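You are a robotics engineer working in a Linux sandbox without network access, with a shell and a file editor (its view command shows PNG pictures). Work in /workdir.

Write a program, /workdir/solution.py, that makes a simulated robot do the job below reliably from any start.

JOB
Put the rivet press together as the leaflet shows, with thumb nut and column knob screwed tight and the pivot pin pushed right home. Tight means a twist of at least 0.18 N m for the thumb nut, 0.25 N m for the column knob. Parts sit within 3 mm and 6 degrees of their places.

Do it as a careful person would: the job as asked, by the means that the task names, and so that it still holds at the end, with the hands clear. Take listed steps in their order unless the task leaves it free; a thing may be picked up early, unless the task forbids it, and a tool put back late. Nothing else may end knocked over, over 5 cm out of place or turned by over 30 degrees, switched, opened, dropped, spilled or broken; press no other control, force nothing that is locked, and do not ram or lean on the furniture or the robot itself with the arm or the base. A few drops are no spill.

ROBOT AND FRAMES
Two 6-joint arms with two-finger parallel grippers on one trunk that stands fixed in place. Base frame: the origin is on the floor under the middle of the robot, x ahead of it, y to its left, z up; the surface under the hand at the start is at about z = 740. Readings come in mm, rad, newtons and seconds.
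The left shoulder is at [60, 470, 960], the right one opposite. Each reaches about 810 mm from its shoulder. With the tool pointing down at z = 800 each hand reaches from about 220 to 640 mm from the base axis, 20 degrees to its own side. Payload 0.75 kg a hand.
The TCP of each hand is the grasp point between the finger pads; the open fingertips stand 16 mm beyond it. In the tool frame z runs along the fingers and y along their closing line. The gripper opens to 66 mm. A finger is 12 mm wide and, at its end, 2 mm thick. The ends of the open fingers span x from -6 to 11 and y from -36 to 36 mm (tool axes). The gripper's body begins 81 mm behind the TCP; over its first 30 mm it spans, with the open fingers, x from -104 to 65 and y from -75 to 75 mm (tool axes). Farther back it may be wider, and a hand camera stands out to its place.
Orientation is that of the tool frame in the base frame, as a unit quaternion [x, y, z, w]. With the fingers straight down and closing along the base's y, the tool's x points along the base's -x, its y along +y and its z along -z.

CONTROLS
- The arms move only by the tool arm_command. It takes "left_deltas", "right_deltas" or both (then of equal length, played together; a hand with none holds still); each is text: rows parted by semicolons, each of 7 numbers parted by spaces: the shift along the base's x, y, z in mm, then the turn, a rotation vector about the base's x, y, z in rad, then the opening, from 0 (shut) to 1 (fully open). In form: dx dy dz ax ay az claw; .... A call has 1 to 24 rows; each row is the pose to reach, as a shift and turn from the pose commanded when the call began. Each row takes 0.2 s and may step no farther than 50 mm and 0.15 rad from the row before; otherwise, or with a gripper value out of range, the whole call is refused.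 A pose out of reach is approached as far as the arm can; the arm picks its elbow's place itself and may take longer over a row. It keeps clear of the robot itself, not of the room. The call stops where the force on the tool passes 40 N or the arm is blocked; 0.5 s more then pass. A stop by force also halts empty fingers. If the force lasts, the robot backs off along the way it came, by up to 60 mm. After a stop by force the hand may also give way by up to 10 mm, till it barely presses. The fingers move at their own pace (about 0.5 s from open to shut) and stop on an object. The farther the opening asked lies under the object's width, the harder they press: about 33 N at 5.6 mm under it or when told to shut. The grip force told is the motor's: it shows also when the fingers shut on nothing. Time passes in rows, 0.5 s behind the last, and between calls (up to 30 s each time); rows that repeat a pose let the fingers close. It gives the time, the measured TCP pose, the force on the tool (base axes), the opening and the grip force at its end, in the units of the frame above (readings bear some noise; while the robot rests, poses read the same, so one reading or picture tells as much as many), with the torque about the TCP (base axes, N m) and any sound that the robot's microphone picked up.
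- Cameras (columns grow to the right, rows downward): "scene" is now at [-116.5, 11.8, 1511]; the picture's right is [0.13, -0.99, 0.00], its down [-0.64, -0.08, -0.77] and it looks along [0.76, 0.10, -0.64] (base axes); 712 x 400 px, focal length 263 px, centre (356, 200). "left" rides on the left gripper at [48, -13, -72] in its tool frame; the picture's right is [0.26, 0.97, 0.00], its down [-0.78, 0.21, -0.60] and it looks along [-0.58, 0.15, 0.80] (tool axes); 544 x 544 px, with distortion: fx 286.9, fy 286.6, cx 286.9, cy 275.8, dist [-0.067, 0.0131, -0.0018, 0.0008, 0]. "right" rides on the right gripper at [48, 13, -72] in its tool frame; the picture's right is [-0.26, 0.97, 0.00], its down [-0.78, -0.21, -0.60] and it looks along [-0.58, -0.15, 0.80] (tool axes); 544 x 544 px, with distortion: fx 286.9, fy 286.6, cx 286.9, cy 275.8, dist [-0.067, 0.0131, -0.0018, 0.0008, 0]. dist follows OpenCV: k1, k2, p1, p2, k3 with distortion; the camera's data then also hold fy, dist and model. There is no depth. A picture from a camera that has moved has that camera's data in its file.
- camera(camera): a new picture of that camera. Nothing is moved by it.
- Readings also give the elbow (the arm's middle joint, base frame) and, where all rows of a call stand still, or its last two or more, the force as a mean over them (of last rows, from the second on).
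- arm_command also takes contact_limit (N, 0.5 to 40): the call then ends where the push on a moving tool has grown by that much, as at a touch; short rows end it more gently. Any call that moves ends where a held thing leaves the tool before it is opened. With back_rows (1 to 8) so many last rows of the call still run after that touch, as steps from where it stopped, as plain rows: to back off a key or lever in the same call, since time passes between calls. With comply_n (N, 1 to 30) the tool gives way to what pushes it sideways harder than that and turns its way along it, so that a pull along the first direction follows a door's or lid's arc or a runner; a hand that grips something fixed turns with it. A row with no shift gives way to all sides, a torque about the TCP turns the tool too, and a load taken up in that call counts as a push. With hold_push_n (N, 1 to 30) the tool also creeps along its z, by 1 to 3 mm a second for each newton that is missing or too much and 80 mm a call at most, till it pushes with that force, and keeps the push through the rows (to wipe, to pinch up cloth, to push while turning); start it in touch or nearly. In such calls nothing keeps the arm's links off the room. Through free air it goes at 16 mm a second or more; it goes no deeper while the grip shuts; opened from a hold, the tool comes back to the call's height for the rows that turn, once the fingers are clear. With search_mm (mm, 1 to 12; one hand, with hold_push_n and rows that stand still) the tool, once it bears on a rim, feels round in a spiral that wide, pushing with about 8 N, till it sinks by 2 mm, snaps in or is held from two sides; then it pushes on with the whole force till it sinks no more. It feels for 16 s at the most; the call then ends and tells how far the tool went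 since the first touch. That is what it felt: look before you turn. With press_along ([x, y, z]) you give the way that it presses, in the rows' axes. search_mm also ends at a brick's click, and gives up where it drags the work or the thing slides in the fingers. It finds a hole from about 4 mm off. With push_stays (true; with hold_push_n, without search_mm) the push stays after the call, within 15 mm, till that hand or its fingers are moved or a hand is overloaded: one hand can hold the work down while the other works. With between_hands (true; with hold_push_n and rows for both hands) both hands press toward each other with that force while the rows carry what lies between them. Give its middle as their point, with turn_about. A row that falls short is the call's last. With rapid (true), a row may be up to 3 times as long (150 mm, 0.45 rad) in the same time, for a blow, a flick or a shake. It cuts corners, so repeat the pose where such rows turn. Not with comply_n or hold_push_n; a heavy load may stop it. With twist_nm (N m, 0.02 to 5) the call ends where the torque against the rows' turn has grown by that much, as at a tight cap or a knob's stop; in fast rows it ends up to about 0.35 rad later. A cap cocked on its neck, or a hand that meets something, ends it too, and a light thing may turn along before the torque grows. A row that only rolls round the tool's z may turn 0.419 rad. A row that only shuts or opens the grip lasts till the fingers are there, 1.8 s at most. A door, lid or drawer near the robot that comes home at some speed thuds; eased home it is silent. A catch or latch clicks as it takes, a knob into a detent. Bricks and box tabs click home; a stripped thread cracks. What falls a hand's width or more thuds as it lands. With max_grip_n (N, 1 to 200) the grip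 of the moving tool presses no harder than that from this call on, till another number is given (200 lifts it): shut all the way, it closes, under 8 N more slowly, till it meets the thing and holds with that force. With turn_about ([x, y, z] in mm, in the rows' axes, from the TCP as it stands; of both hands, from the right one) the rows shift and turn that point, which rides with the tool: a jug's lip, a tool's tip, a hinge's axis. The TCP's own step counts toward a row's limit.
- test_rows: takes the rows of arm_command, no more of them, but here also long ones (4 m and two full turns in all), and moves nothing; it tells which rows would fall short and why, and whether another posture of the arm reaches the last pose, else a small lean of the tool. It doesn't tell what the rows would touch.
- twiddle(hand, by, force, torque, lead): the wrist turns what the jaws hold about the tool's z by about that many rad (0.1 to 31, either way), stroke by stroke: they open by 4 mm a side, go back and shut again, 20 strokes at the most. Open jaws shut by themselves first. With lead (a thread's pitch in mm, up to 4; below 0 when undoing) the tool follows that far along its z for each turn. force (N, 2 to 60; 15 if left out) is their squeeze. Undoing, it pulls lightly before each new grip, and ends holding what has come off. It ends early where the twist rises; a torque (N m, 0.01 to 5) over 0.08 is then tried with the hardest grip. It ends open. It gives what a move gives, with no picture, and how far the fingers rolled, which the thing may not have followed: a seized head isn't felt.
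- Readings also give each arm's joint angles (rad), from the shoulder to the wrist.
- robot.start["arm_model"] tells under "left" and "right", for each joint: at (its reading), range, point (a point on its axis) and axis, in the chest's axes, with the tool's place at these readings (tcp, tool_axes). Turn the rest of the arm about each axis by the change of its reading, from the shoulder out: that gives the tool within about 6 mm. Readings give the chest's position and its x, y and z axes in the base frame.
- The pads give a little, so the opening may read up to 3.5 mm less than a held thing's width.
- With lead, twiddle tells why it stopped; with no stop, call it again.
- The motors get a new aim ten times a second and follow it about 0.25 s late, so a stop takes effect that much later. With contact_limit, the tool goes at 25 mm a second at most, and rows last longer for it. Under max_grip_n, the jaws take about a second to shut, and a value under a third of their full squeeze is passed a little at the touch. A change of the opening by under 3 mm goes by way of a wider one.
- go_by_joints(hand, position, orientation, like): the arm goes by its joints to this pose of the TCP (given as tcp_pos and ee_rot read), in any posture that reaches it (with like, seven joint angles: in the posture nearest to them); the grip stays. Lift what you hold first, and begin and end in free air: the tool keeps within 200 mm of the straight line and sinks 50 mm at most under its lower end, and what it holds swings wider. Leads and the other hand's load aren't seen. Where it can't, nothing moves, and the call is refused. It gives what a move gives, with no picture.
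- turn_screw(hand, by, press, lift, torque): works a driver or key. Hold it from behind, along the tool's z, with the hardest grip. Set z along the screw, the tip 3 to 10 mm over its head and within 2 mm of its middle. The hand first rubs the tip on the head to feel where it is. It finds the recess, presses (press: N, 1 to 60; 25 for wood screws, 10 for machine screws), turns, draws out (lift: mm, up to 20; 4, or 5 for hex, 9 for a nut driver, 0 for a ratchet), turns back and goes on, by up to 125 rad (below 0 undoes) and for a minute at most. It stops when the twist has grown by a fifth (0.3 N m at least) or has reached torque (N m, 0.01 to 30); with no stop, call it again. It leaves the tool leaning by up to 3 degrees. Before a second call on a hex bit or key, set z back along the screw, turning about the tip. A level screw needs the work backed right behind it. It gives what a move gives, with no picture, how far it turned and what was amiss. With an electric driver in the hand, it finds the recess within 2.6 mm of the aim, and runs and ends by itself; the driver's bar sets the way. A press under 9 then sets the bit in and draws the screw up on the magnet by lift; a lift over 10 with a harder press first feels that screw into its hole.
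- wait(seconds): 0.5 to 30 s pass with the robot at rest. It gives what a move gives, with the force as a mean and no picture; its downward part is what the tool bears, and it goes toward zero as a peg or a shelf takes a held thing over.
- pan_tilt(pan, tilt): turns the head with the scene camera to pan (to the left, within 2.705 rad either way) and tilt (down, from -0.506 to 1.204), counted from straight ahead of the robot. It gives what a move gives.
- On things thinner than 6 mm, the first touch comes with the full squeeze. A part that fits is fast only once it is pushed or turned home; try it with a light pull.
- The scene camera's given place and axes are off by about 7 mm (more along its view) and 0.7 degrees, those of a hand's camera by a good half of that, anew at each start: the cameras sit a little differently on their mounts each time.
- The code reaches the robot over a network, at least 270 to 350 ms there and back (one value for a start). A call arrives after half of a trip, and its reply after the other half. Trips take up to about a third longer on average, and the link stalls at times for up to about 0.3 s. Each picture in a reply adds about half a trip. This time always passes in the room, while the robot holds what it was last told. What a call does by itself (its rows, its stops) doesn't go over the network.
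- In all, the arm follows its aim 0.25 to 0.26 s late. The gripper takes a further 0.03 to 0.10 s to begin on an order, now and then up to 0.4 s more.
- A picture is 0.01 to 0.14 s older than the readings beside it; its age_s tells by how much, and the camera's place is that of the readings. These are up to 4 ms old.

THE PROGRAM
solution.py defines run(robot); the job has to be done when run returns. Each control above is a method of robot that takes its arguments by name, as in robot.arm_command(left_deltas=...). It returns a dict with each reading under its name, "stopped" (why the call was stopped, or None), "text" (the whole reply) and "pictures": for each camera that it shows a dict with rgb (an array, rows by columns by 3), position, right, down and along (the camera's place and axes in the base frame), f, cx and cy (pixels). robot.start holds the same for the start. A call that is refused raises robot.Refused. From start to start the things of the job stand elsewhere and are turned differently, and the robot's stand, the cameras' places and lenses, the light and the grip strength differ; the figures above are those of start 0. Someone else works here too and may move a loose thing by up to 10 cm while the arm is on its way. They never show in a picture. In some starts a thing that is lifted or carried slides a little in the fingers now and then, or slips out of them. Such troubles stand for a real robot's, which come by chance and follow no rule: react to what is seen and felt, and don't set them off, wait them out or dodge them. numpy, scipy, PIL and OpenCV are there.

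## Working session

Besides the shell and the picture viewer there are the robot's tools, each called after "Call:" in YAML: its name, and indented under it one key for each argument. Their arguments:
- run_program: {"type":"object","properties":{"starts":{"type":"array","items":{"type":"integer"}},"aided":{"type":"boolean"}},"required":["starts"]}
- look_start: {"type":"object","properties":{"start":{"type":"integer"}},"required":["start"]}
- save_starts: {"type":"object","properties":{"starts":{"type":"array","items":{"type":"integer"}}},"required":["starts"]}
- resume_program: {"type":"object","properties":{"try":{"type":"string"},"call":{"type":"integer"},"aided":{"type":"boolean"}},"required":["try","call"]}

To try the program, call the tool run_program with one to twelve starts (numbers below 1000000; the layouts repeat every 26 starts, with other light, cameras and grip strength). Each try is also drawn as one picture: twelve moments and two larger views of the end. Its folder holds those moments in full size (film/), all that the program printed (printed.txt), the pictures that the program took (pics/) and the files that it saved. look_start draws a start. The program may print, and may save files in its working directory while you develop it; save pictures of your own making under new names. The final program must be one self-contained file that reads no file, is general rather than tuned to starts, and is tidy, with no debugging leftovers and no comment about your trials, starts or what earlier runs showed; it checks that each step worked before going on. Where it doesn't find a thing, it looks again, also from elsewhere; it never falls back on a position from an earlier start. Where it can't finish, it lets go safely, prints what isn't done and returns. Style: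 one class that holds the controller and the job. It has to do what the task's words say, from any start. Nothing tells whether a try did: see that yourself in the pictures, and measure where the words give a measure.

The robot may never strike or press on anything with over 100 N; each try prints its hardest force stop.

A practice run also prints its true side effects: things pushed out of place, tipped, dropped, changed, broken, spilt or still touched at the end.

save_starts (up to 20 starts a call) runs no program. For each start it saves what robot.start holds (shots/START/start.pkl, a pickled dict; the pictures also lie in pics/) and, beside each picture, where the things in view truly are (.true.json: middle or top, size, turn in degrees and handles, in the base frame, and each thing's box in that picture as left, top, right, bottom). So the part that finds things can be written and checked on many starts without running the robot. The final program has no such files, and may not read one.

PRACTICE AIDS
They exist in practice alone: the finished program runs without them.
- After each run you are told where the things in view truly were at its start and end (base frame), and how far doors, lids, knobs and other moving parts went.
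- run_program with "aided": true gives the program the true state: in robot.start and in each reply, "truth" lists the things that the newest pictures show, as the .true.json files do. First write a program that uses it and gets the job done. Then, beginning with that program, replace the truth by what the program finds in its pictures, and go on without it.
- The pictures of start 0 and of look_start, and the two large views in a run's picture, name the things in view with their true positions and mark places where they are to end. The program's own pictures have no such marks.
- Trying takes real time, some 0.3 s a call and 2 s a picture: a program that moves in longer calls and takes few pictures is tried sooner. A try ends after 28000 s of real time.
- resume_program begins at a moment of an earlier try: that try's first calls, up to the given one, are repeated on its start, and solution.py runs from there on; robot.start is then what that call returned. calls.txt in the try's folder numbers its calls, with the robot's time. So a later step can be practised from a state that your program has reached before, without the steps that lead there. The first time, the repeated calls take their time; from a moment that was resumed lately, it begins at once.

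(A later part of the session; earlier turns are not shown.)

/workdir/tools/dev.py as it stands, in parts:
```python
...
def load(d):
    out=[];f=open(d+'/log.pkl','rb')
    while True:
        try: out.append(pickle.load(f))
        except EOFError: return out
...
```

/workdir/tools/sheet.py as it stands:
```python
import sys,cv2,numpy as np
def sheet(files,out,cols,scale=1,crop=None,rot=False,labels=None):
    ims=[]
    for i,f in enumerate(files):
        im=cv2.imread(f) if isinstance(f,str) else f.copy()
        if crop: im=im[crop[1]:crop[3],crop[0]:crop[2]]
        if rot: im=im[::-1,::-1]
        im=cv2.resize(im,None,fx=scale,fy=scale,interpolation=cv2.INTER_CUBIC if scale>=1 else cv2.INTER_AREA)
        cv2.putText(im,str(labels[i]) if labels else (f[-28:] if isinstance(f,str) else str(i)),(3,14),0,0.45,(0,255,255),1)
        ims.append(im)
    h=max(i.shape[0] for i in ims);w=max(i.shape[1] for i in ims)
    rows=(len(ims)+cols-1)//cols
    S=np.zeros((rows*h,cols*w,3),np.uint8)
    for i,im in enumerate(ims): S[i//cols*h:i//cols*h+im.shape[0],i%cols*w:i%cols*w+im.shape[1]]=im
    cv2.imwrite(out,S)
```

Call:
run_program:
  starts: [64,65,66,67,68,69,70,71,72,74,76,77]
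  aided: true

```text
start 64: the program ran to its end; ended at 1594 s after 773 calls; force stops 0; side effects: none; picture: runs/046_start64/film.png
truly, at the start (base frame, mm): press foot middle [557.0, -23.0, 805.0], turned -92.0 degrees; brass die middle [601.0, 90.0, 754.0], turned -19.0 degrees; edge guide middle [380.0, 162.0, 756.0], turned 5.0 degrees; column spacer middle [401.0, 4.0, 772.0], turned 142.0 degrees; press head middle [563.0, -158.0, 793.0], turned 104.0 degrees; return spring middle [371.0, -184.0, 753.0], turned -33.0 degrees; press ram middle [419.0, -81.0, 785.0], turned 148.0 degrees; press lever middle [536.0, -351.0, 785.0], turned -91.0 degrees; pivot pin middle [472.0, -263.0, 765.0], turned 162.0 degrees; thumb nut middle [512.0, 109.0, 767.0], turned -139.0 degrees; column knob middle [575.0, 241.0, 764.0], turned 81.0 degrees; die board middle [543.0, 230.0, 750.0], turned -90.0 degrees; ram board middle [537.0, -276.0, 759.0], turned -91.0 degrees
truly, at the end (base frame, mm): press foot middle [327.0, -112.0, 805.0], turned -69.0 degrees; brass die middle [281.0, -131.0, 780.0], turned -29.0 degrees; edge guide middle [319.0, -115.0, 780.0], turned -69.0 degrees; column spacer middle [378.0, -93.0, 796.0], turned 110.0 degrees; press head middle [328.0, -111.0, 871.0], turned -69.0 degrees; return spring middle [280.0, -130.0, 873.0], turned -128.0 degrees; press ram middle [280.0, -130.0, 853.0], turned 124.0 degrees; press lever middle [249.0, -143.0, 926.0], turned -69.0 degrees; pivot pin middle [316.0, -122.0, 902.0], turned -158.0 degrees; thumb nut middle [337.0, -153.0, 790.0], turned -35.0 degrees; column knob middle [378.0, -93.0, 875.0], turned 178.0 degrees; ram board middle [538.0, -276.0, 759.0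], turned -91.0 degrees; die board middle [543.0, 230.0, 750.0], turned -90.0 degrees; navy mesh sample middle [259.0, 705.0, 757.0]
The press is assembled.

start 65: the program ran to its end; ended at 1288 s after 632 calls; force stops 0; side effects: none; picture: runs/046_start65/film.png
truly, at the start (base frame, mm): press foot middle [426.0, -37.0, 805.0], turned -77.0 degrees; brass die middle [541.0, 138.0, 763.0], turned -162.0 degrees; edge guide middle [559.0, 342.0, 765.0], turned 12.0 degrees; column spacer middle [385.0, 141.0, 758.0], turned 172.0 degrees; press head middle [584.0, -182.0, 793.0], turned -70.0 degrees; return spring middle [395.0, -265.0, 753.0], turned -178.0 degrees; press ram middle [699.0, -351.0, 785.0], turned 169.0 degrees; press lever middle [543.0, -345.0, 785.0], turned -90.0 degrees; pivot pin middle [478.0, -259.0, 765.0], turned 161.0 degrees; thumb nut middle [524.0, 78.0, 758.0], turned 33.0 degrees; column knob middle [630.0, 216.0, 764.0], turned 103.0 degrees; die board middle [543.0, 230.0, 750.0], turned -90.0 degrees; ram board middle [543.0, -270.0, 759.0], turned -90.0 degrees
truly, at the end (base frame, mm): press foot middle [318.0, -100.0, 805.0], turned -66.0 degrees; brass die middle [273.0, -120.0, 780.0], turned -168.0 degrees; edge guide middle [311.0, -102.0, 780.0], turned -66.0 degrees; column spacer middle [368.0, -77.0, 796.0], turned 25.0 degrees; press head middle [320.0, -99.0, 871.0], turned -66.0 degrees; return spring middle [273.0, -122.0, 873.0], turned -17.0 degrees; press ram middle [273.0, -121.0, 853.0], turned -138.0 degrees; press lever middle [242.0, -135.0, 926.0], turned -65.0 degrees; pivot pin middle [308.0, -110.0, 902.0], turned -156.0 degrees; thumb nut middle [331.0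, -140.0, 790.0], turned 97.0 degrees; column knob middle [368.0, -77.0, 875.0], turned 175.0 degrees; ram board middle [543.0, -270.0, 759.0], turned -90.0 degrees; die board middle [543.0, 230.0, 750.0], turned -90.0 degrees; navy mesh sample middle [259.0, 705.0, 757.0]
The press is assembled.

start 66: the program ran to its end; ended at 1340 s after 644 calls; force stops 0; side effects: none; picture: runs/046_start66/film.png
truly, at the start (base frame, mm): press foot middle [475.0, 62.0, 805.0], turned -80.0 degrees; brass die middle [527.0, 461.0, 754.0], turned 4.0 degrees; edge guide middle [508.0, 353.0, 771.0], turned -37.0 degrees; column spacer middle [626.0, 110.0, 772.0], turned -46.0 degrees; press head middle [324.0, -111.0, 784.0], turned 29.0 degrees; return spring middle [554.0, -51.0, 753.0], turned -105.0 degrees; press ram middle [483.0, -334.0, 794.0], turned -78.0 degrees; press lever middle [543.0, -295.0, 785.0], turned -90.0 degrees; pivot pin middle [478.0, -209.0, 765.0], turned 154.0 degrees; thumb nut middle [599.0, 315.0, 767.0], turned -115.0 degrees; column knob middle [637.0, 195.0, 764.0], turned 17.0 degrees; die board middle [543.0, 280.0, 750.0], turned -90.0 degrees
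truly, at the end (base frame, mm): press foot middle [316.0, 115.0, 805.0], turned -109.0 degrees; brass die middle [268.0, 131.0, 780.0], turned -60.0 degrees; edge guide middle [308.0, 117.0, 780.0], turned -109.0 degrees; column spacer middle [368.0, 97.0, 796.0], turned -18.0 degrees; press head middle [317.0, 114.0, 871.0], turned -109.0 degrees; return spring middle [268.0, 131.0, 872.0], turned -154.0 degrees; press ram middle [268.0, 131.0, 853.0], turned -170.0 degrees; press lever middle [237.0, 142.0, 926.0], turned -108.0 degrees; pivot pin middle [301.0, 114.0, 902.0], turned 162.0 degrees; thumb nut middle [298.0, 77.0, 790.0], turned -36.0 degrees; column knob middle [368.0, 97.0, 875.0], turned 34.0 degrees; die board middle [543.0, 280.0, 750.0], turned -90.0 degrees; ram board middle [543.0, -221.0, 759.0], turned -90.0 degrees
The press is assembled.

start 67: the program ran to its end; ended at 2124 s after 988 calls; force stops 1, the hardest at 40 N; side effects: none; picture: runs/046_start67/film.png
truly, at the start (base frame, mm): press foot middle [566.0, 66.0, 805.0], turned -115.0 degrees; brass die middle [549.0, 514.0, 754.0], turned -158.0 degrees; edge guide middle [593.0, 208.0, 765.0], turned 158.0 degrees; column spacer middle [476.0, 316.0, 781.0], turned 100.0 degrees; press head middle [520.0, -89.0, 793.0], turned -99.0 degrees; return spring middle [698.0, -222.0, 753.0], turned -91.0 degrees; press ram middle [552.0, -344.0, 785.0], turned -83.0 degrees; press lever middle [543.0, -245.0, 785.0], turned -90.0 degrees; pivot pin middle [478.0, -159.0, 765.0], turned 159.0 degrees; thumb nut middle [545.0, 389.0, 767.0], turned -163.0 degrees; column knob middle [675.0, 363.0, 755.0], turned 170.0 degrees; die board middle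 [543.0, 330.0, 750.0], turned -90.0 degrees
truly, at the end (base frame, mm): press foot middle [326.0, 120.0, 805.0], turned -102.0 degrees; brass die middle [277.0, 130.0, 780.0], turned 147.0 degrees; edge guide middle [318.0, 122.0, 780.0], turned -103.0 degrees; column spacer middle [379.0, 108.0, 796.0], turned 78.0 degrees; press head middle [328.0, 119.0, 871.0], turned -103.0 degrees; return spring middle [277.0, 132.0, 873.0], turned -102.0 degrees; press ram middle [277.0, 131.0, 853.0], turned 22.0 degrees; press lever middle [244.0, 138.0, 926.0], turned -103.0 degrees; pivot pin middle [312.0, 118.0, 902.0], turned 167.0 degrees; thumb nut middle [312.0, 80.0, 790.0], turned -74.0 degrees; column knob middle [380.0, 108.0, 875.0], turned 63.0 degrees; die board middle [543.0, 330.0, 750.0], turned -90.0 degrees; ram board middle [542.0, -170.0, 759.0], turned -90.0 degrees
The press is assembled.

start 68: the program ran to its end; ended at 1562 s after 767 calls; force stops 0; side effects: none; picture: runs/046_start68/film.png
truly, at the start (base frame, mm): press foot middle [503.0, 45.0, 805.0], turned -88.0 degrees; brass die middle [344.0, 105.0, 754.0], turned -37.0 degrees; edge guide middle [379.0, 226.0, 756.0], turned 35.0 degrees; column spacer middle [500.0, 261.0, 781.0], turned -78.0 degrees; press head middle [534.0, -90.0, 793.0], turned -97.0 degrees; return spring middle [439.0, 151.0, 753.0], turned -6.0 degrees; press ram middle [549.0, -147.0, 794.0], turned 5.0 degrees; press lever middle [512.0, -249.0, 785.0], turned -97.0 degrees; pivot pin middle [459.0, -155.0, 765.0], turned 153.0 degrees; thumb nut middle [583.0, 170.0, 758.0], turned -59.0 degrees; column knob middle [647.0, 154.0, 755.0], turned 48.0 degrees;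 ram board middle [522.0, -174.0, 759.0], turned -97.0 degrees; die board middle [567.0, 355.0, 750.0], turned -89.0 degrees
truly, at the end (base frame, mm): press foot middle [319.0, 111.0, 805.0], turned -115.0 degrees; brass die middle [273.0, 132.0, 780.0], turned -32.0 degrees; edge guide middle [312.0, 114.0, 780.0], turned -115.0 degrees; column spacer middle [369.0, 88.0, 796.0], turned -115.0 degrees; press head middle [321.0, 110.0, 871.0], turned -115.0 degrees; return spring middle [272.0, 132.0, 873.0], turned 155.0 degrees; press ram middle [273.0, 132.0, 853.0], turned 83.0 degrees; press lever middle [243.0, 146.0, 926.0], turned -115.0 degrees; pivot pin middle [304.0, 112.0, 902.0], turned -25.0 degrees; thumb nut middle [297.0, 75.0, 790.0], turned 100.0 degrees; column knob middle [369.0, 88.0, 875.0], turned -12.0 degrees; die board middle [567.0, 355.0, 750.0], turned -89.0 degrees; ram board middle [520.0, -175.0, 759.0], turned -97.0 degrees
The press is assembled.

start 69: the program ran to its end; ended at 1846 s after 853 calls; force stops 0; side effects: none; picture: runs/046_start69/film.png
truly, at the start (base frame, mm): press foot middle [580.0, 40.0, 805.0], turned -91.0 degrees; brass die middle [427.0, 65.0, 754.0], turned -14.0 degrees; edge guide middle [534.0, 230.0, 769.0], turned 83.0 degrees; column spacer middle [700.0, 402.0, 758.0], turned 9.0 degrees; press head middle [609.0, -122.0, 793.0], turned -74.0 degrees; return spring middle [410.0, 0.0, 753.0], turned -63.0 degrees; press ram middle [336.0, -214.0, 785.0], turned -44.0 degrees; press lever middle [546.0, -299.0, 785.0], turned -88.0 degrees; pivot pin middle [477.0, -216.0, 765.0], turned 165.0 degrees; thumb nut middle [561.0, 137.0, 758.0], turned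 107.0 degrees; column knob middle [624.0, 296.0, 764.0], turned 48.0 degrees; navy mesh sample middle [259.0, 755.0, 757.0]; beige mesh sample middle [538.0, 759.0, 756.0]; ram board middle [542.0, -224.0, 759.0], turned -88.0 degrees
truly, at the end (base frame, mm): press foot middle [318.0, 114.0, 805.0], turned -107.0 degrees; brass die middle [270.0, 129.0, 780.0], turned 157.0 degrees; edge guide middle [310.0, 117.0, 780.0], turned -107.0 degrees; column spacer middle [371.0, 98.0, 796.0], turned 72.0 degrees; press head middle [320.0, 114.0, 871.0], turned -108.0 degrees; return spring middle [270.0, 130.0, 873.0], turned -6.0 degrees; press ram middle [271.0, 130.0, 853.0], turned 61.0 degrees; press lever middle [238.0, 140.0, 926.0], turned -108.0 degrees; pivot pin middle [303.0, 113.0, 902.0], turned 160.0 degrees; thumb nut middle [301.0, 75.0, 790.0], turned 111.0 degrees; column knob middle [370.0, 98.0, 875.0], turned 18.0 degrees; die board middle [543.0, 280.0, 750.0], turned -90.0 degrees; ram board middle [540.0, -224.0, 759.0], turned -87.0 degrees
The press is assembled.

start 70: the program ran to its end; ended at 1464 s after 707 calls; force stops 0; side effects: none; picture: runs/046_start70/film.png
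truly, at the start (base frame, mm): press foot middle [554.0, -2.0, 805.0], turned -98.0 degrees; brass die middle [524.0, 346.0, 763.0], turned 176.0 degrees; edge guide middle [499.0, 261.0, 770.0], turned 107.0 degrees; column spacer middle [454.0, 114.0, 781.0], turned 22.0 degrees; press head middle [626.0, -452.0, 784.0], turned 106.0 degrees; return spring middle [528.0, -106.0, 753.0], turned -60.0 degrees; press ram middle [661.0, -122.0, 785.0], turned 148.0 degrees; press lever middle [543.0, -345.0, 785.0], turned -90.0 degrees; pivot pin middle [478.0, -259.0, 765.0], turned 156.0 degrees; thumb nut middle [560.0, 145.0, 767.0], turned -91.0 degrees; column knob middle [594.0, 277.0, 764.0], turned -27.0 degrees; ram board middle [543.0, -270.0, 759.0], turned -90.0 degrees
truly, at the end (base frame, mm): press foot middle [323.0, -107.0, 805.0], turned -61.0 degrees; brass die middle [280.0, -131.0, 780.0], turned -156.0 degrees; edge guide middle [317.0, -111.0, 780.0], turned -61.0 degrees; column spacer middle [372.0, -81.0, 796.0], turned -61.0 degrees; press head middle [325.0, -106.0, 871.0], turned -61.0 degrees; return spring middle [280.0, -130.0, 873.0], turned -61.0 degrees; press ram middle [280.0, -131.0, 853.0], turned 152.0 degrees; press lever middle [251.0, -148.0, 926.0], turned -60.0 degrees; pivot pin middle [314.0, -118.0, 902.0], turned -151.0 degrees; thumb nut middle [339.0, -146.0, 790.0], turned -58.0 degrees; column knob middle [372.0, -81.0, 875.0], turned 131.0 degrees; ram board middle [544.0, -270.0, 759.0], turned -90.0 degrees; die board middle [543.0, 230.0, 750.0], turned -90.0 degrees; navy mesh sample middle [259.0, 705.0, 757.0]
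The press is assembled.

start 71: the program ran to its end; ended at 1309 s after 628 calls; force stops 0; side effects: none; picture: runs/046_start71/film.png
truly, at the start (base frame, mm): press foot middle [540.0, -10.0, 805.0], turned -74.0 degrees; brass die middle [547.0, 144.0, 763.0], turned 1.0 degrees; edge guide middle [393.0, 347.0, 756.0], turned -141.0 degrees; column spacer middle [627.0, 296.0, 781.0], turned -59.0 degrees; press head middle [506.0, -164.0, 793.0], turned 71.0 degrees; return spring middle [513.0, -290.0, 762.0], turned 175.0 degrees; press ram middle [381.0, -247.0, 785.0], turned 46.0 degrees; press lever middle [543.0, -345.0, 785.0], turned -90.0 degrees; pivot pin middle [478.0, -259.0, 765.0], turned 160.0 degrees; thumb nut middle [553.0, 283.0, 767.0], turned 18.0 degrees; column knob middle [663.0, 177.0, 759.0], turned -98.0 degrees; navy mesh sample middle [259.0, 705.0, 757.0]; beige mesh sample middle [538.0, 709.0, 756.0]; ram board middle [543.0, -270.0, 759.0], turned -90.0 degrees
truly, at the end (base frame, mm): press foot middle [314.0, -106.0, 805.0], turned -65.0 degrees; brass die middle [269.0, -127.0, 780.0], turned -65.0 degrees; edge guide middle [306.0, -109.0, 780.0], turned -64.0 degrees; column spacer middle [363.0, -82.0, 796.0], turned -65.0 degrees; press head middle [315.0, -104.0, 871.0], turned -66.0 degrees; return spring middle [268.0, -125.0, 873.0], turned -11.0 degrees; press ram middle [267.0, -125.0, 853.0], turned 44.0 degrees; press lever middle [238.0, -139.0, 926.0], turned -65.0 degrees; pivot pin middle [338.0, 102.0, 747.0], turned -86.0 degrees; thumb nut middle [327.0, -146.0, 790.0], turned 113.0 degrees; column knob middle [364.0, -82.0, 875.0], turned -164.0 degrees; ram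 board middle [542.0, -270.0, 759.0], turned -90.0 degrees; die board middle [531.0, 231.0, 750.0], turned -87.0 degrees; navy mesh sample middle [259.0, 705.0, 757.0]
Not mounted: thumb nut, pin

start 72: the program ran to its end; ended at 1568 s after 748 calls; force stops 1, the hardest at 40 N; side effects: none; picture: runs/046_start72/film.png
truly, at the start (base frame, mm): press foot middle [403.0, 186.0, 805.0], turned -7.0 degrees; brass die middle [636.0, 492.0, 763.0], turned -97.0 degrees; edge guide middle [548.0, 239.0, 756.0], turned -80.0 degrees; column spacer middle [385.0, 537.0, 758.0], turned -144.0 degrees; press head middle [324.0, -19.0, 784.0], turned -19.0 degrees; return spring middle [579.0, 142.0, 753.0], turned -9.0 degrees; press ram middle [650.0, 143.0, 785.0], turned 76.0 degrees; press lever middle [543.0, -145.0, 785.0], turned -90.0 degrees; pivot pin middle [478.0, -59.0, 765.0], turned 156.0 degrees; thumb nut middle [561.0, 359.0, 767.0], turned 45.0 degrees; column knob middle [663.0, 222.0, 755.0], turned 82.0 degrees; ram board middle [543.0, -70.0, 759.0], turned -90.0 degrees; die board middle [548.0, 453.0, 750.0], turned -85.0 degrees
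truly, at the end (base frame, mm): press foot middle [308.0, -94.0, 805.0], turned -71.0 degrees; brass die middle [261.0, -110.0, 780.0], turned -135.0 degrees; edge guide middle [301.0, -96.0, 780.0], turned -70.0 degrees; column spacer middle [360.0, -76.0, 796.0], turned 20.0 degrees; press head middle [310.0, -94.0, 871.0], turned -70.0 degrees; return spring middle [261.0, -112.0, 873.0], turned -40.0 degrees; press ram middle [261.0, -112.0, 853.0], turned 98.0 degrees; press lever middle [229.0, -123.0, 926.0], turned -70.0 degrees; pivot pin middle [297.0, -104.0, 902.0], turned -163.0 degrees; thumb nut middle [317.0, -135.0, 790.0], turned 113.0 degrees; column knob middle [360.0, -75.0, 875.0], turned 176.0 degrees; die board middle [548.0, 453.0, 750.0], turned -85.0 degrees
The press is assembled.

start 74: the program ran to its end; ended at 1992 s after 950 calls; force stops 1, the hardest at 40 N; side effects: none; picture: runs/046_start74/film.png
truly, at the start (base frame, mm): press foot middle [542.0, 86.0, 805.0], turned -83.0 degrees; brass die middle [377.0, 12.0, 754.0], turned 179.0 degrees; edge guide middle [447.0, 363.0, 765.0], turned -87.0 degrees; column spacer middle [326.0, 252.0, 772.0], turned 104.0 degrees; press head middle [521.0, 8.0, 777.0], turned 81.0 degrees; return spring middle [538.0, -289.0, 762.0], turned -157.0 degrees; press ram middle [555.0, -165.0, 794.0], turned 45.0 degrees; press lever middle [524.0, -245.0, 785.0], turned -99.0 degrees; pivot pin middle [474.0, -149.0, 765.0], turned 148.0 degrees; thumb nut middle [565.0, 344.0, 767.0], turned 25.0 degrees; column knob middle [660.0, 252.0, 755.0], turned 7.0 degrees; navy mesh sample middle [259.0, 805.0, 757.0]; beige mesh sample middle [538.0, 809.0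, 756.0]; ram board middle [536.0, -171.0, 759.0], turned -99.0 degrees
truly, at the end (base frame, mm): press foot middle [319.0, 124.0, 805.0], turned -93.0 degrees; brass die middle [269.0, 126.0, 780.0], turned 170.0 degrees; edge guide middle [311.0, 125.0, 780.0], turned -93.0 degrees; column spacer middle [374.0, 121.0, 796.0], turned 178.0 degrees; press head middle [321.0, 124.0, 871.0], turned -93.0 degrees; return spring middle [269.0, 128.0, 873.0], turned 126.0 degrees; press ram middle [269.0, 127.0, 853.0], turned 121.0 degrees; press lever middle [236.0, 128.0, 926.0], turned -92.0 degrees; pivot pin middle [305.0, 119.0, 902.0], turned 168.0 degrees; thumb nut middle [312.0, 82.0, 790.0], turned 35.0 degrees; column knob middle [374.0, 121.0, 875.0], turned -137.0 degrees; die board middle [543.0, 330.0, 750.0], turned -90.0 degrees; ram board middle [532.0, -171.0, 759.0], turned -99.0 degrees
The press is assembled.

start 76: the program ran to its end; ended at 2934 s after 1048 calls; force stops 7, the hardest at 40 N; side effects: none; picture: runs/046_start76/film.png
truly, at the start (base frame, mm): press foot middle [467.0, 186.0, 805.0], turned 74.0 degrees; brass die middle [433.0, 545.0, 754.0], turned 137.0 degrees; edge guide middle [394.0, 346.0, 756.0], turned 40.0 degrees; column spacer middle [639.0, 442.0, 781.0], turned 176.0 degrees; press head middle [545.0, 15.0, 793.0], turned -90.0 degrees; return spring middle [395.0, -95.0, 753.0], turned -144.0 degrees; press ram middle [612.0, 108.0, 785.0], turned -109.0 degrees; press lever middle [543.0, -145.0, 785.0], turned -90.0 degrees; pivot pin middle [478.0, -59.0, 765.0], turned 160.0 degrees; thumb nut middle [524.0, 248.0, 758.0], turned -91.0 degrees; column knob middle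 [615.0, 348.0, 764.0], turned -127.0 degrees; ram board middle [543.0, -70.0, 759.0], turned -90.0 degrees; die board middle [543.0, 430.0, 750.0], turned -90.0 degrees
truly, at the end (base frame, mm): press foot middle [313.0, -104.0, 805.0], turned -74.0 degrees; brass die middle [416.0, 624.0, 751.0], turned -165.0 degrees; edge guide middle [394.0, 346.0, 756.0], turned 40.0 degrees; column spacer middle [639.0, 442.0, 781.0], turned 176.0 degrees; press head middle [545.0, 15.0, 793.0], turned -90.0 degrees; return spring middle [520.0, -374.0, 753.0], turned -175.0 degrees; press ram middle [612.0, 108.0, 785.0], turned -109.0 degrees; press lever middle [543.0, -145.0, 785.0], turned -90.0 degrees; pivot pin middle [478.0, -59.0, 765.0], turned 160.0 degrees; thumb nut middle [524.0, 248.0, 758.0], turned -91.0 degrees; column knob middle [615.0, 348.0, 764.0], turned -127.0 degrees; die board middle [543.0, 430.0, 750.0], turned -90.0 degrees

start 77: the program ran to its end; ended at 1636 s after 836 calls; force stops 0; side effects: none; picture: runs/046_start77/film.png
truly, at the start (base frame, mm): press foot middle [579.0, -31.0, 805.0], turned -166.0 degrees; brass die middle [401.0, -115.0, 754.0], turned -146.0 degrees; edge guide middle [452.0, 266.0, 767.0], turned -151.0 degrees; column spacer middle [348.0, 19.0, 772.0], turned -116.0 degrees; press head middle [545.0, -185.0, 793.0], turned -90.0 degrees; return spring middle [438.0, 60.0, 753.0], turned 13.0 degrees; press ram middle [634.0, -294.0, 794.0], turned -1.0 degrees; press lever middle [543.0, -345.0, 785.0], turned -90.0 degrees; pivot pin middle [478.0, -259.0, 765.0], turned 160.0 degrees; thumb nut middle [546.0, 183.0, 767.0], turned -91.0 degrees; column knob middle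 [581.0, 111.0, 764.0], turned -71.0 degrees; ram board middle [543.0, -270.0, 759.0], turned -90.0 degrees; die board middle [547.0, 233.0, 750.0], turned -91.0 degrees
truly, at the end (base frame, mm): press foot middle [335.0, -81.0, 805.0], turned -84.0 degrees; brass die middle [285.0, -86.0, 780.0], turned -136.0 degrees; edge guide middle [327.0, -82.0, 780.0], turned -84.0 degrees; column spacer middle [389.0, -76.0, 796.0], turned 6.0 degrees; press head middle [336.0, -81.0, 871.0], turned -84.0 degrees; return spring middle [285.0, -86.0, 873.0], turned -175.0 degrees; press ram middle [285.0, -85.0, 853.0], turned 8.0 degrees; press lever middle [252.0, -90.0, 926.0], turned -84.0 degrees; pivot pin middle [322.0, -87.0, 902.0], turned -174.0 degrees; thumb nut middle [334.0, -123.0, 790.0], turned 1.0 degrees; column knob middle [389.0, -75.0, 875.0], turned 29.0 degrees; ram board middle [543.0, -270.0, 759.0], turned -90.0 degrees; die board middle [547.0, 234.0, 750.0], turned -91.0 degrees; navy mesh sample middle [259.0, 705.0, 757.0]
The press is assembled.
```

```bash
cd /workdir; grep -E "SETBACK|END|Error|LIMIT|UNLOAD|SEEK|STOP Stopped.*force" runs/046_*/out.txt | uniq | sed 's/runs.046_start//; s/.out.txt//; s/\[.die.*\]/ALL/' | cut -c1-170; cat runs/046_start71/printed.txt | tail -3
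```

```text
64: 773  1594 END ALL cpu 160 real 2340
65: 266   575 SETBACK there is no clear way for the left hand @ ['advance', 'install', 'mount', 'hover', 'travel']
65: 266   575 UNLOAD spacer 141.0
65: 279   602 SETBACK there is no clear way for the left hand @ ['advance', 'install', 'pick', 'take_hold', 'travel']
65: 632  1288 END ALL cpu 136 real 1933
66: 644  1340 END ALL cpu 131 real 2012
67: 107   295 SETBACK not to be found: spring @ ['advance', 'survey']
67: 988  2124 END ALL cpu 336 real 3096
68: 767  1561 END ALL cpu 163 real 2290
69:  49   135 SETBACK stopped in row 4 (left hand): the held thing left the tool; the commanded pose is now the measured one @ ['advance', 'bring_foot', 'set_aside', 'put
69: 208   493 SETBACK the die is not where it should be @ ['advance', 'install', 'pick', 'take_hold', 'sighted']
69: 853  1846 END ALL cpu 187 real 2730
70: 329   725 SETBACK there is no clear way for the left hand @ ['advance', 'install', 'pick', 'take_hold', 'travel']
70: 707  1464 END ALL cpu 150 real 2271
71: 272   580 SETBACK there is no clear way for the left hand @ ['advance', 'install', 'pick', 'take_hold', 'travel']
71: 273   591 SETBACK there is no clear way for the left hand @ ['advance', 'install', 'pick', 'take_hold', 'travel']
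71: 606  1247 SETBACK the thumb nut has left its seat @ ['advance', 'install', 'mount', 'insert', 'feed', 'review', 'check_press']
71: 608  1256 UNLOAD pin 42.7
71: 628  1308 SEEK thumb nut 0.1 [327.0, -146.0] z[772.0, 808.0] y113.0 t0
71: 628  1308 SETBACK there is no clear way for the right hand @ ['advance', 'install', 'screw_on', 'take_hold', 'travel']
71: 628  1308 END ALL cpu 256 real 2055
72: 748  1568 END ALL cpu 164 real 2129
74: 823  1746 SETBACK the lever does not sit right @ ['advance', 'install']
74: 950  1992 END ALL cpu 383 real 3405
76: 304   646 SETBACK the die is not where it should be @ ['advance', 'install', 'pick', 'take_hold', 'sighted']
76: 411   947 SETBACK not to be found: die @ ['advance', 'survey']
76: 517  1272 SETBACK not to be found: die @ ['advance', 'survey']
76: 623  1597 SETBACK not to be found: die @ ['advance', 'survey']
76: 729  1923 SETBACK not to be found: die @ ['advance', 'survey']
76: 835  2248 SETBACK not to be found: die @ ['advance', 'survey']
76: 941  2575 SETBACK not to be found: die @ ['advance', 'survey']
76:1047  2900 SETBACK not to be found: die @ ['advance', 'survey']
76:1048  2933 LIMIT
76:1048  2933 END [] cpu 906 real 3807
77: 836  1635 END ALL cpu 211 real 2415
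Not mounted: thumb nut, pin
```

```bash
cd /workdir; grep -nE "STOP" runs/046_start{67,72,74,76}/out.txt | grep -v torque | sed 's/runs.046_start//; s/.out.txt//' | cut -c1-200; grep -vE "look|cpu|CHECK|take over" runs/046_start76/out.txt | head -70 | cut -c1-210
```

```text
67:28: 219   653 STOP stopped in row 4 (left hand): the force on the tool passed its limit at 40 N (the readings are from after the stop); the commanded pose is now the measured one
72:33:  78   194 STOP stopped in row 8 (left hand): the force on the tool passed its limit at 40 N (the readings are from after the stop); the commanded pose is now the measured one
72:67: 126   294 STOP stopped in row 12 (right hand): the held thing left the tool; the commanded pose is now the measured one
74:29:  95   259 STOP stopped in row 6 (left hand): the force on the tool passed its limit at 40 N (the readings are from after the stop); the commanded pose is now the measured one
74:65: 214   551 STOP stopped in row 12 (left hand): the arm was blocked; the commanded pose is now the measured one
76:41:  89   217 STOP stopped in row 5 (left hand): the force on the tool passed its limit at 40 N (the readings are from after the stop); the commanded pose is now the measured one
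76:51: 101   238 STOP stopped in row 6 (left hand): the force on the tool passed its limit at 40 N (the readings are from after the stop); the commanded pose is now the measured one
76:61: 113   259 STOP stopped in row 5 (left hand): the force on the tool passed its limit at 40 N (the readings are from after the stop); the commanded pose is now the measured one
76:71: 125   280 STOP stopped in row 6 (left hand): the force on the tool passed its limit at 40 N (the readings are from after the stop); the commanded pose is now the measured one
76:81: 137   302 STOP stopped in row 10 (left hand): the force on the tool passed its limit at 40 N (the readings are from after the stop); the commanded pose is now the measured one
76:91: 149   324 STOP stopped in row 6 (left hand): the force on the tool passed its limit at 40 N (the readings are from after the stop); the commanded pose is now the measured one
76:101: 161   344 STOP stopped in row 5 (left hand): the force on the tool passed its limit at 40 N (the readings are from after the stop); the commanded pose is now the measured one
76:134: 208   441 STOP stopped in row 12 (right hand): the arm was blocked; the commanded pose is now the measured one
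   2     5 SURVEY ['foot', 'die board', 'ram board', 'die', 'guide', 'thumb nut', 'spacer', 'head', 'knob', 'spring', 'ram', 'lever', 'pin']
  39    87 FOUND die:4 guide:2 thumb:3 space:4 head:2 knob:3 sprin:1 ram:3 lever:4 pin:2
  39    87 WAY from (517+173j) cost 17.4 ['l(356,160,42)', 'l(361,-20,15)', 'r(356,-389,1)', 'r(268,-127,-64)'] ['spring']
  39    87 ASIDE spring 2.5 r w21 ->(520,-375) up0 tilt0
  39    87 PICK spring r w21 ->(520,-375) up0 tilt0 [395.0, -95.0] z[740.0, 767.0] y-144.0 t0
  47   131 gap 21.1 inhand [-0.2 -1.5 1.8 | -1.1 1.2 -0.0] F [ 0.5  1.  -2.7]
  57   148 PUT spring [1.6 -0.0 -0.5 | -0.6 -0.7 -0.0] [520.0, -374.0] z[740.0, 767.0] y-175.0 t0
  57   148 DRAG left [517.  172.6] [436.4 166.1] tilt 0
  65   167   pulled [-28.5  -2.3   7.5] F [24.8 -0.3  1.7] lag [-2.9 -3.0 1.6 | 0.6 -0.4 -1.3] gap 28.4
  69   172 DRAGGED off [-0.7 -12.0 -0.3 | 0.2 0.1 -5.3] squeeze 20.8 mis 39.23 [390.0, 177.0] z[740.0, 870.0] y56.0 t0
  69   172 WAY from (433+150j) cost 12.2 ['l(355,148,36)', 'l(362,-52,12)', 'r(349,-382,-1)', 'r(271,-133,-60)'] []
  69   172 DRAG left [433.4 150.1] [355.4 147.6] tilt 0
  76   190   pulled [-26.8  -0.8   7.6] F [ 21.6 -11.5  -3.7] lag [-10.9 -8.4 1.5 | 0.0 -0.2 -2.4] gap 31.0
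  80   195 DRAGGED off [-8.1 -8.8 -0.1 | 0.3 0.1 -4.5] squeeze 21.2 mis 25.28 [316.0, 179.0] z[740.0, 870.0] y32.0 t0
  80   195 WAY from (344+136j) cost 9.0 ['l(361,-27,15)', 'r(359,-275,3)', 'r(292,-314,-19)', 'r(272,-132,-63)'] []
  80   195 DRAG left [344.1 136.5] [352.7  54.9] tilt 0
  89   217 STOP stopped in row 5 (left hand): the force on the tool passed its limit at 40 N (the readings are from after the stop); the commanded pose is now the measured one
  89   217   pulled [  3.  -28.7   7.6] F [0.7 0.6 0.8] lag [-8.0 63.2 1.0 | 0.4 -0.5 6.3] gap 30.9
  93   222 DRAGGED off [-13.1 61.7 -0.3 | 0.1 0.2 6.4] squeeze 21.0 mis 22.89 [320.0, 162.0] z[740.0, 870.0] y28.0 t0
  93   222 WAY from (345+119j) cost 8.6 ['l(361,-5,17)', 'r(356,-301,2)', 'r(287,-290,-23)', 'r(271,-131,-64)'] []
  93   222 DRAG left [344.8 118.9] [352.7  57.1] tilt 0
 101   238 STOP stopped in row 6 (left hand): the force on the tool passed its limit at 40 N (the readings are from after the stop); the commanded pose is now the measured one
 101   238   pulled [  3.7 -28.8   7.6] F [-2.8  3.4 -2.9] lag [-5.9 40.4 1.3 | 0.2 -0.2 3.4] gap 30.6
 105   243 DRAGGED off [-8.9 39.3 -0.3 | 0.0 0.3 3.4] squeeze 21.0 mis 20.89 [325.0, 142.0] z[740.0, 870.0] y25.0 t0
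 105   243 WAY from (347+98j) cost 8.4 ['l(362,-44,14)', 'r(357,-304,2)', 'r(285,-281,-25)', 'r(273,-134,-62)'] []
 105   243 DRAG left [346.7  97.5] [354.2  26.7] tilt 0
 113   259 STOP stopped in row 5 (left hand): the force on the tool passed its limit at 40 N (the readings are from after the stop); the commanded pose is now the measured one
 113   259   pulled [  3.1 -29.    7.5] F [ 1.4 -1.9 -4. ] lag [-5.9 53.6 0.5 | 0.1 -0.4 4.3] gap 30.5
 117   264 DRAGGED off [-9.8 52.6 -0.3 | -0.1 0.4 4.3] squeeze 20.9 mis 19.74 [328.0, 126.0] z[740.0, 870.0] y23.0 t0
 117   264 WAY from (348+81j) cost 8.2 ['l(362,-36,14)', 'r(356,-296,2)', 'r(284,-281,-24)', 'r(273,-132,-62)'] []
 117   264 DRAG left [348.2  80.6] [355.   22.4] tilt 0
 125   280 STOP stopped in row 6 (left hand): the force on the tool passed its limit at 40 N (the readings are from after the stop); the commanded pose is now the measured one
 125   280   pulled [  3.4 -29.    7.5] F [-1.7  4.1  0.3] lag [-5.3 37.3 0.8 | 0.4 -0.2 2.0] gap 30.9
 129   286 DRAGGED off [-7.2 36.4 -0.2 | -0.1 0.3 2.2] squeeze 20.9 mis 18.92 [332.0, 106.0] z[740.0, 870.0] y20.0 t0
 129   286 WAY from (350+60j) cost 7.9 ['l(362,-48,13)', 'r(357,-296,2)', 'r(283,-282,-25)', 'r(273,-130,-63)'] []
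 129   286 DRAG left [349.8  59.5] [356.    5.9] tilt 10
 137   302 STOP stopped in row 10 (left hand): the force on the tool passed its limit at 40 N (the readings are from after the stop); the commanded pose is now the measured one
 137   302   pulled [  3.4 -29.3   7.3] F [-0.6  1.5 -3.7] lag [-2.2 13.1 2.5 | 0.0 -0.4 0.3] gap 31.1
 141   307 DRAGGED off [-3.0 11.6 -0.1 | -0.2 0.4 0.1] squeeze 20.3 mis 19.32 [339.0, 66.0] z[740.0, 870.0] y16.0 t0
 141   307 WAY from (353+18j) cost 7.5 ['l(362,-49,13)', 'r(357,-297,2)', 'r(283,-278,-25)', 'r(273,-131,-62)'] []
 141   307 DRAG left [353.3  17.7] [362.2 -49.2] tilt 20
 149   324 STOP stopped in row 6 (left hand): the force on the tool passed its limit at 40 N (the readings are from after the stop); the commanded pose is now the measured one
 149   324   pulled [  3.9 -29.2   7.5] F [ 1.4 -1.5 -0.2] lag [-8.2 50.2 0.9 | 0.5 -0.0 1.9] gap 30.8
 153   329 DRAGGED off [-9.8 49.8 0.1 | -0.3 0.4 1.4] squeeze 20.8 mis 20.05 [341.0, 49.0] z[740.0, 870.0] y15.0 t0
 153   329 WAY from (354+1j) cost 7.3 ['l(362,-49,13)', 'r(357,-297,2)', 'r(283,-278,-25)', 'r(273,-131,-62)'] []
 153   329 DRAG left [353.8   1. ] [362.2 -49.2] tilt 20
 161   344 STOP stopped in row 5 (left hand): the force on the tool passed its limit at 40 N (the readings are from after the stop); the commanded pose is now the measured one
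 161   344   pulled [  4.9 -29.1   7.5] F [-0.5  0.7 -4.7] lag [-6.3 35.9 1.0 | -0.2 0.1 0.6] gap 31.0
 165   350 DRAGGED off [-7.2 35.7 0.1 | -0.3 0.4 0.6] squeeze 20.8 mis 21.64 [343.0, 35.0] z[740.0, 870.0] y14.0 t0
 165   350 WAY from (356-13j) cost 7.1 ['r(354,-313,2)', 'r(353,-314,2)', 'r(281,-277,-26)', 'r(275,-130,-63)'] []
 165   350 DRAG right [355.7 -13.2] [355.2 -88.2] tilt 0
 173   374   pulled [ -0.2 -29.1   7.7] F [-4.3 26.4  1.7] lag [-6.8 5.3 2.2 | 0.9 1.1 -0.5] gap 31.0
 177   379 DRAGGED off [-6.7 3.5 -0.1 | -0.2 0.3 -1.2] squeeze 21.5 mis 10.65 [341.0, -35.0] z[740.0, 870.0] y7.0 t0
 177   379 WAY from (348-85j) cost 6.8 ['r(351,-301,3)', 'r(330,-314,-5)', 'r(284,-291,-23)', 'r(273,-131,-62)'] []
 177   379 DRAG right [347.6 -84.7] [ 348.8 -156.7] tilt 0
 185   398   pulled [  0.5 -29.7   7.3] F [-2.8 30.1 -4.4] lag [-7.1 8.4 6.0 | 1.1 0.2 0.5] gap 32.0
 189   403 DRAGGED off [-2.6 4.2 0.1 | -0.2 0.3 -0.5] squeeze 20.3 mis 6.74 [341.0, -102.0] z[740.0, 870.0] y5.0 t0
 189   403 WAY from (346-152j) cost 6.1 ['r(349,-313,2)', 'r(347,-312,2)', 'r(282,-298,-22)', 'r(274,-129,-61)'] []
 189   403 DRAG right [ 345.9 -152.4] [ 347.2 -232.5] tilt 0
 196   419   pulled [  0.5 -29.2   7.8] F [-6.4 29.4  6.9] lag [-8.6 14.8 7.3 | 1.5 -0.4 1.8] gap 31.8
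 200   424 DRAGGED off [-2.9 5.4 0.4 | -0.1 0.3 -0.4] squeeze 21.6 mis 9.23 [342.0, -176.0] z[740.0, 870.0] y3.0 t0
 200   424 WAY from (344-227j) cost 5.4 ['r(345,-227,3)', 'r(349,-314,3)', 'r(285,-307,-20)', 'r(273,-130,-61)'] []
 200   424 DRAG right [ 344.2 -227.1] [ 348.9 -313.7] tilt 0
 208   441 STOP stopped in row 12 (right hand): the arm was blocked; the commanded pose is now the measured one
 208   441   pulled [  1.6 -29.4   7.5] F [ -1.2  -0.4 -11.9] lag [-8.7 34.8 8.1 | 1.0 -1.4 3.9] gap 31.6
 212   446 DRAGGED off [-6.1 35.1 0.5 | -0.1 0.3 -1.4] squeeze 20.9 mis 14.93 [340.0, -228.0] z[740.0, 870.0] y1.0 t0
 212   446 WAY from (342-279j) cost 5.0 ['r(341,-279,1)', 'r(324,-333,-4)', 'r(283,-318,-20)', 'r(274,-131,-63)'] []
 212   446 DRAG right [ 341.8 -278.5] [ 324.4 -332.8] tilt 0
 219   462   pulled [ -8.8 -27.6   7.7] F [ 5.9 24.9 -0.6] lag [-1.1 0.8 3.8 | 0.7 -0.2 -0.8] gap 30.7
 223   467 DRAGGED off [-1.5 1.1 0.5 | -0.0 0.5 -1.3] squeeze 21.3 mis 23.13 [327.0, -281.0] z[740.0, 870.0] y-5.0 t0
```

```bash
cd /workdir; awk '$1>=255 && $1<=345' runs/046_start76/out.txt | cut -c1-230; python3 - <<'EOF'
import sys;sys.path[:0]=['/workdir/tools']
from dev import *
L=load('runs/046_start76');last=None
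for i,(n,k,r) in enumerate(L[:420]):
    for t in r.get('truth',[]):
        if t['name']=='brass die' and t['centre']!=last: print(i,n,t['centre'],t['tilt']);last=t['centre']
EOF
cat runs/046_start76/sounds.txt 2>/dev/null | head; sed -n '/^SURVEY/,/^ROUNDS/p' src/e_find.py; grep -n "REGION\|CELL\|VOXEL\|LOW\b" src/e_find.py | head
```

```text
 256   535 look r [-0.5 0.2 0.4 | 0.0 0.1 -0.0] foot:0.74/0.1 lever:0.74/0.7 ramboa:0.70/0.8
 256   535 DRAGGED off [-7.3 5.5 0.1 | -0.1 0.3 -2.4] squeeze 20.9 mis 1.64 [304.0, -151.0] z[740.0, 870.0] y-54.0 t0
 256   535 WAY from (264-181j) cost 1.1 ['r(273,-127,-70)', 'r(273,-127,-70)', 'r(273,-127,-70)', 'r(273,-127,-70)'] []
 256   535 DRAG right [ 263.7 -180.9] [ 273.  -127.1] tilt 10
 258   540 look r [-0.1 -0.3 -0.3 | 0.2 0.0 -0.1] foot:0.79/1.0 lever:0.76/0.7 ramboa:0.76/1.0 spring:0.67/2.1
 260   543 look r [-0.2 0.0 -0.4 | -0.0 0.1 -0.1] foot:0.70/1.5
 263   551   pulled [ 4.4 25.7  7.6] F [-11.  -22.   -3.6] lag [-6.2 8.7 3.9 | 0.5 -0.3 0.6] gap 31.5
 267   556 look r [0.7 -0.0 1.1 | 0.4 0.1 -0.1] foot:0.77/0.3 lever:0.78/1.8 !ramboa:0.64/0.9 spring:0.52/1.9
 267   556 DRAGGED off [-5.8 6.2 0.1 | -0.1 0.2 -4.4] squeeze 21.1 mis 0.08 [313.0, -104.0] z[740.0, 870.0] y-74.0 t0
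 267   556 SURVEY []
 302   637 FOUND 
 302   637 CHECKPOINT survey302 call 302
 302   637 PLAN die 4.6 ['l w22 ->(266,-117) up0 tilt30']
 302   637 PICK die l w22 ->(266,-117) up0 tilt30 [433.0, 545.0] z[740.0, 768.0] y137.0 t0
 304   646 look l [-0.1 1.0 -0.1 | 0.1 -0.1 0.3] dieboa:0.89/1.5 !die:0.06/0.2
 304   646 SETBACK the die is not where it should be @ ['advance', 'install', 'pick', 'take_hold', 'sighted']
 304   646 CHECKPOINT sb304 call 304
 305   651 SURVEY ['die']
 341   732 cpu identify 29s
 341   732 FOUND die:NONE
0 start [433.0, 545.0, 754.0] 0
303 arm_command [416.0, 624.0, 751.0] 91
SURVEY = [(400, 400, 990, 25, -5), (400, 410, 960, -30, 15), (420, 480, 1010, -90, 0), (550, 460, 960, -90, 15),
          (450, 260, 1010, -90, 30), (400, 130, 960, -20, -20), (400, 110, 960, 0, 15), (550, 210, 1010, 90, 30)]
SWEEPS = [(0, 0, 0, 0, 0), (-25, -45, 30, -12, -8), (20, 30, 10, 12, 5)]  # each sweep shifts them in its own way
# Rounds of a search: the merit that is enough, how many places and turns are tried, and whether tipped poses are.
ROUNDS = [(0.8, 1, 2, False), (0.73, 3, 2, False), (0.66, 2, 8, False), (0.66, 7, 1, False), (0.58, 3, 2, True)]
14:CELL, CORNER, CELLS = 4.0, np.array([190.0, -520.0, TABLE + 2]), (170, 280, 34)
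60:    total = np.zeros((CELLS[2], CELLS[0], CELLS[1], len(PAINTS)), np.float32)
72:            corner = CORNER + level * CELL * EZ
73:            warp = K @ np.c_[CELL * EY, CELL * EX, corner - view.T[:3, 3]]
74:            layer += cv2.warpPerspective(evidence * (points[..., 2:] < corner[2] + 2), warp, CELLS[1::-1],
92:    sums = np.zeros((2, lifts) + CELLS[:2], np.int16)
93:    steps = np.rint((apply(T, probe.points) - 2 * EZ) / CELL).astype(int)
95:        if 0 <= z <= CELLS[2] - lifts:
96:            source = volume[paint, z:z + lifts, max(x, 0):CELLS[0] + min(x, 0), max(y, 0):CELLS[1] + min(y, 0)]
97:            sums[i // PROBES, :, max(-x, 0):CELLS[0] - max(x, 0), max(-y, 0):CELLS[1] - max(y, 0)] += source
```

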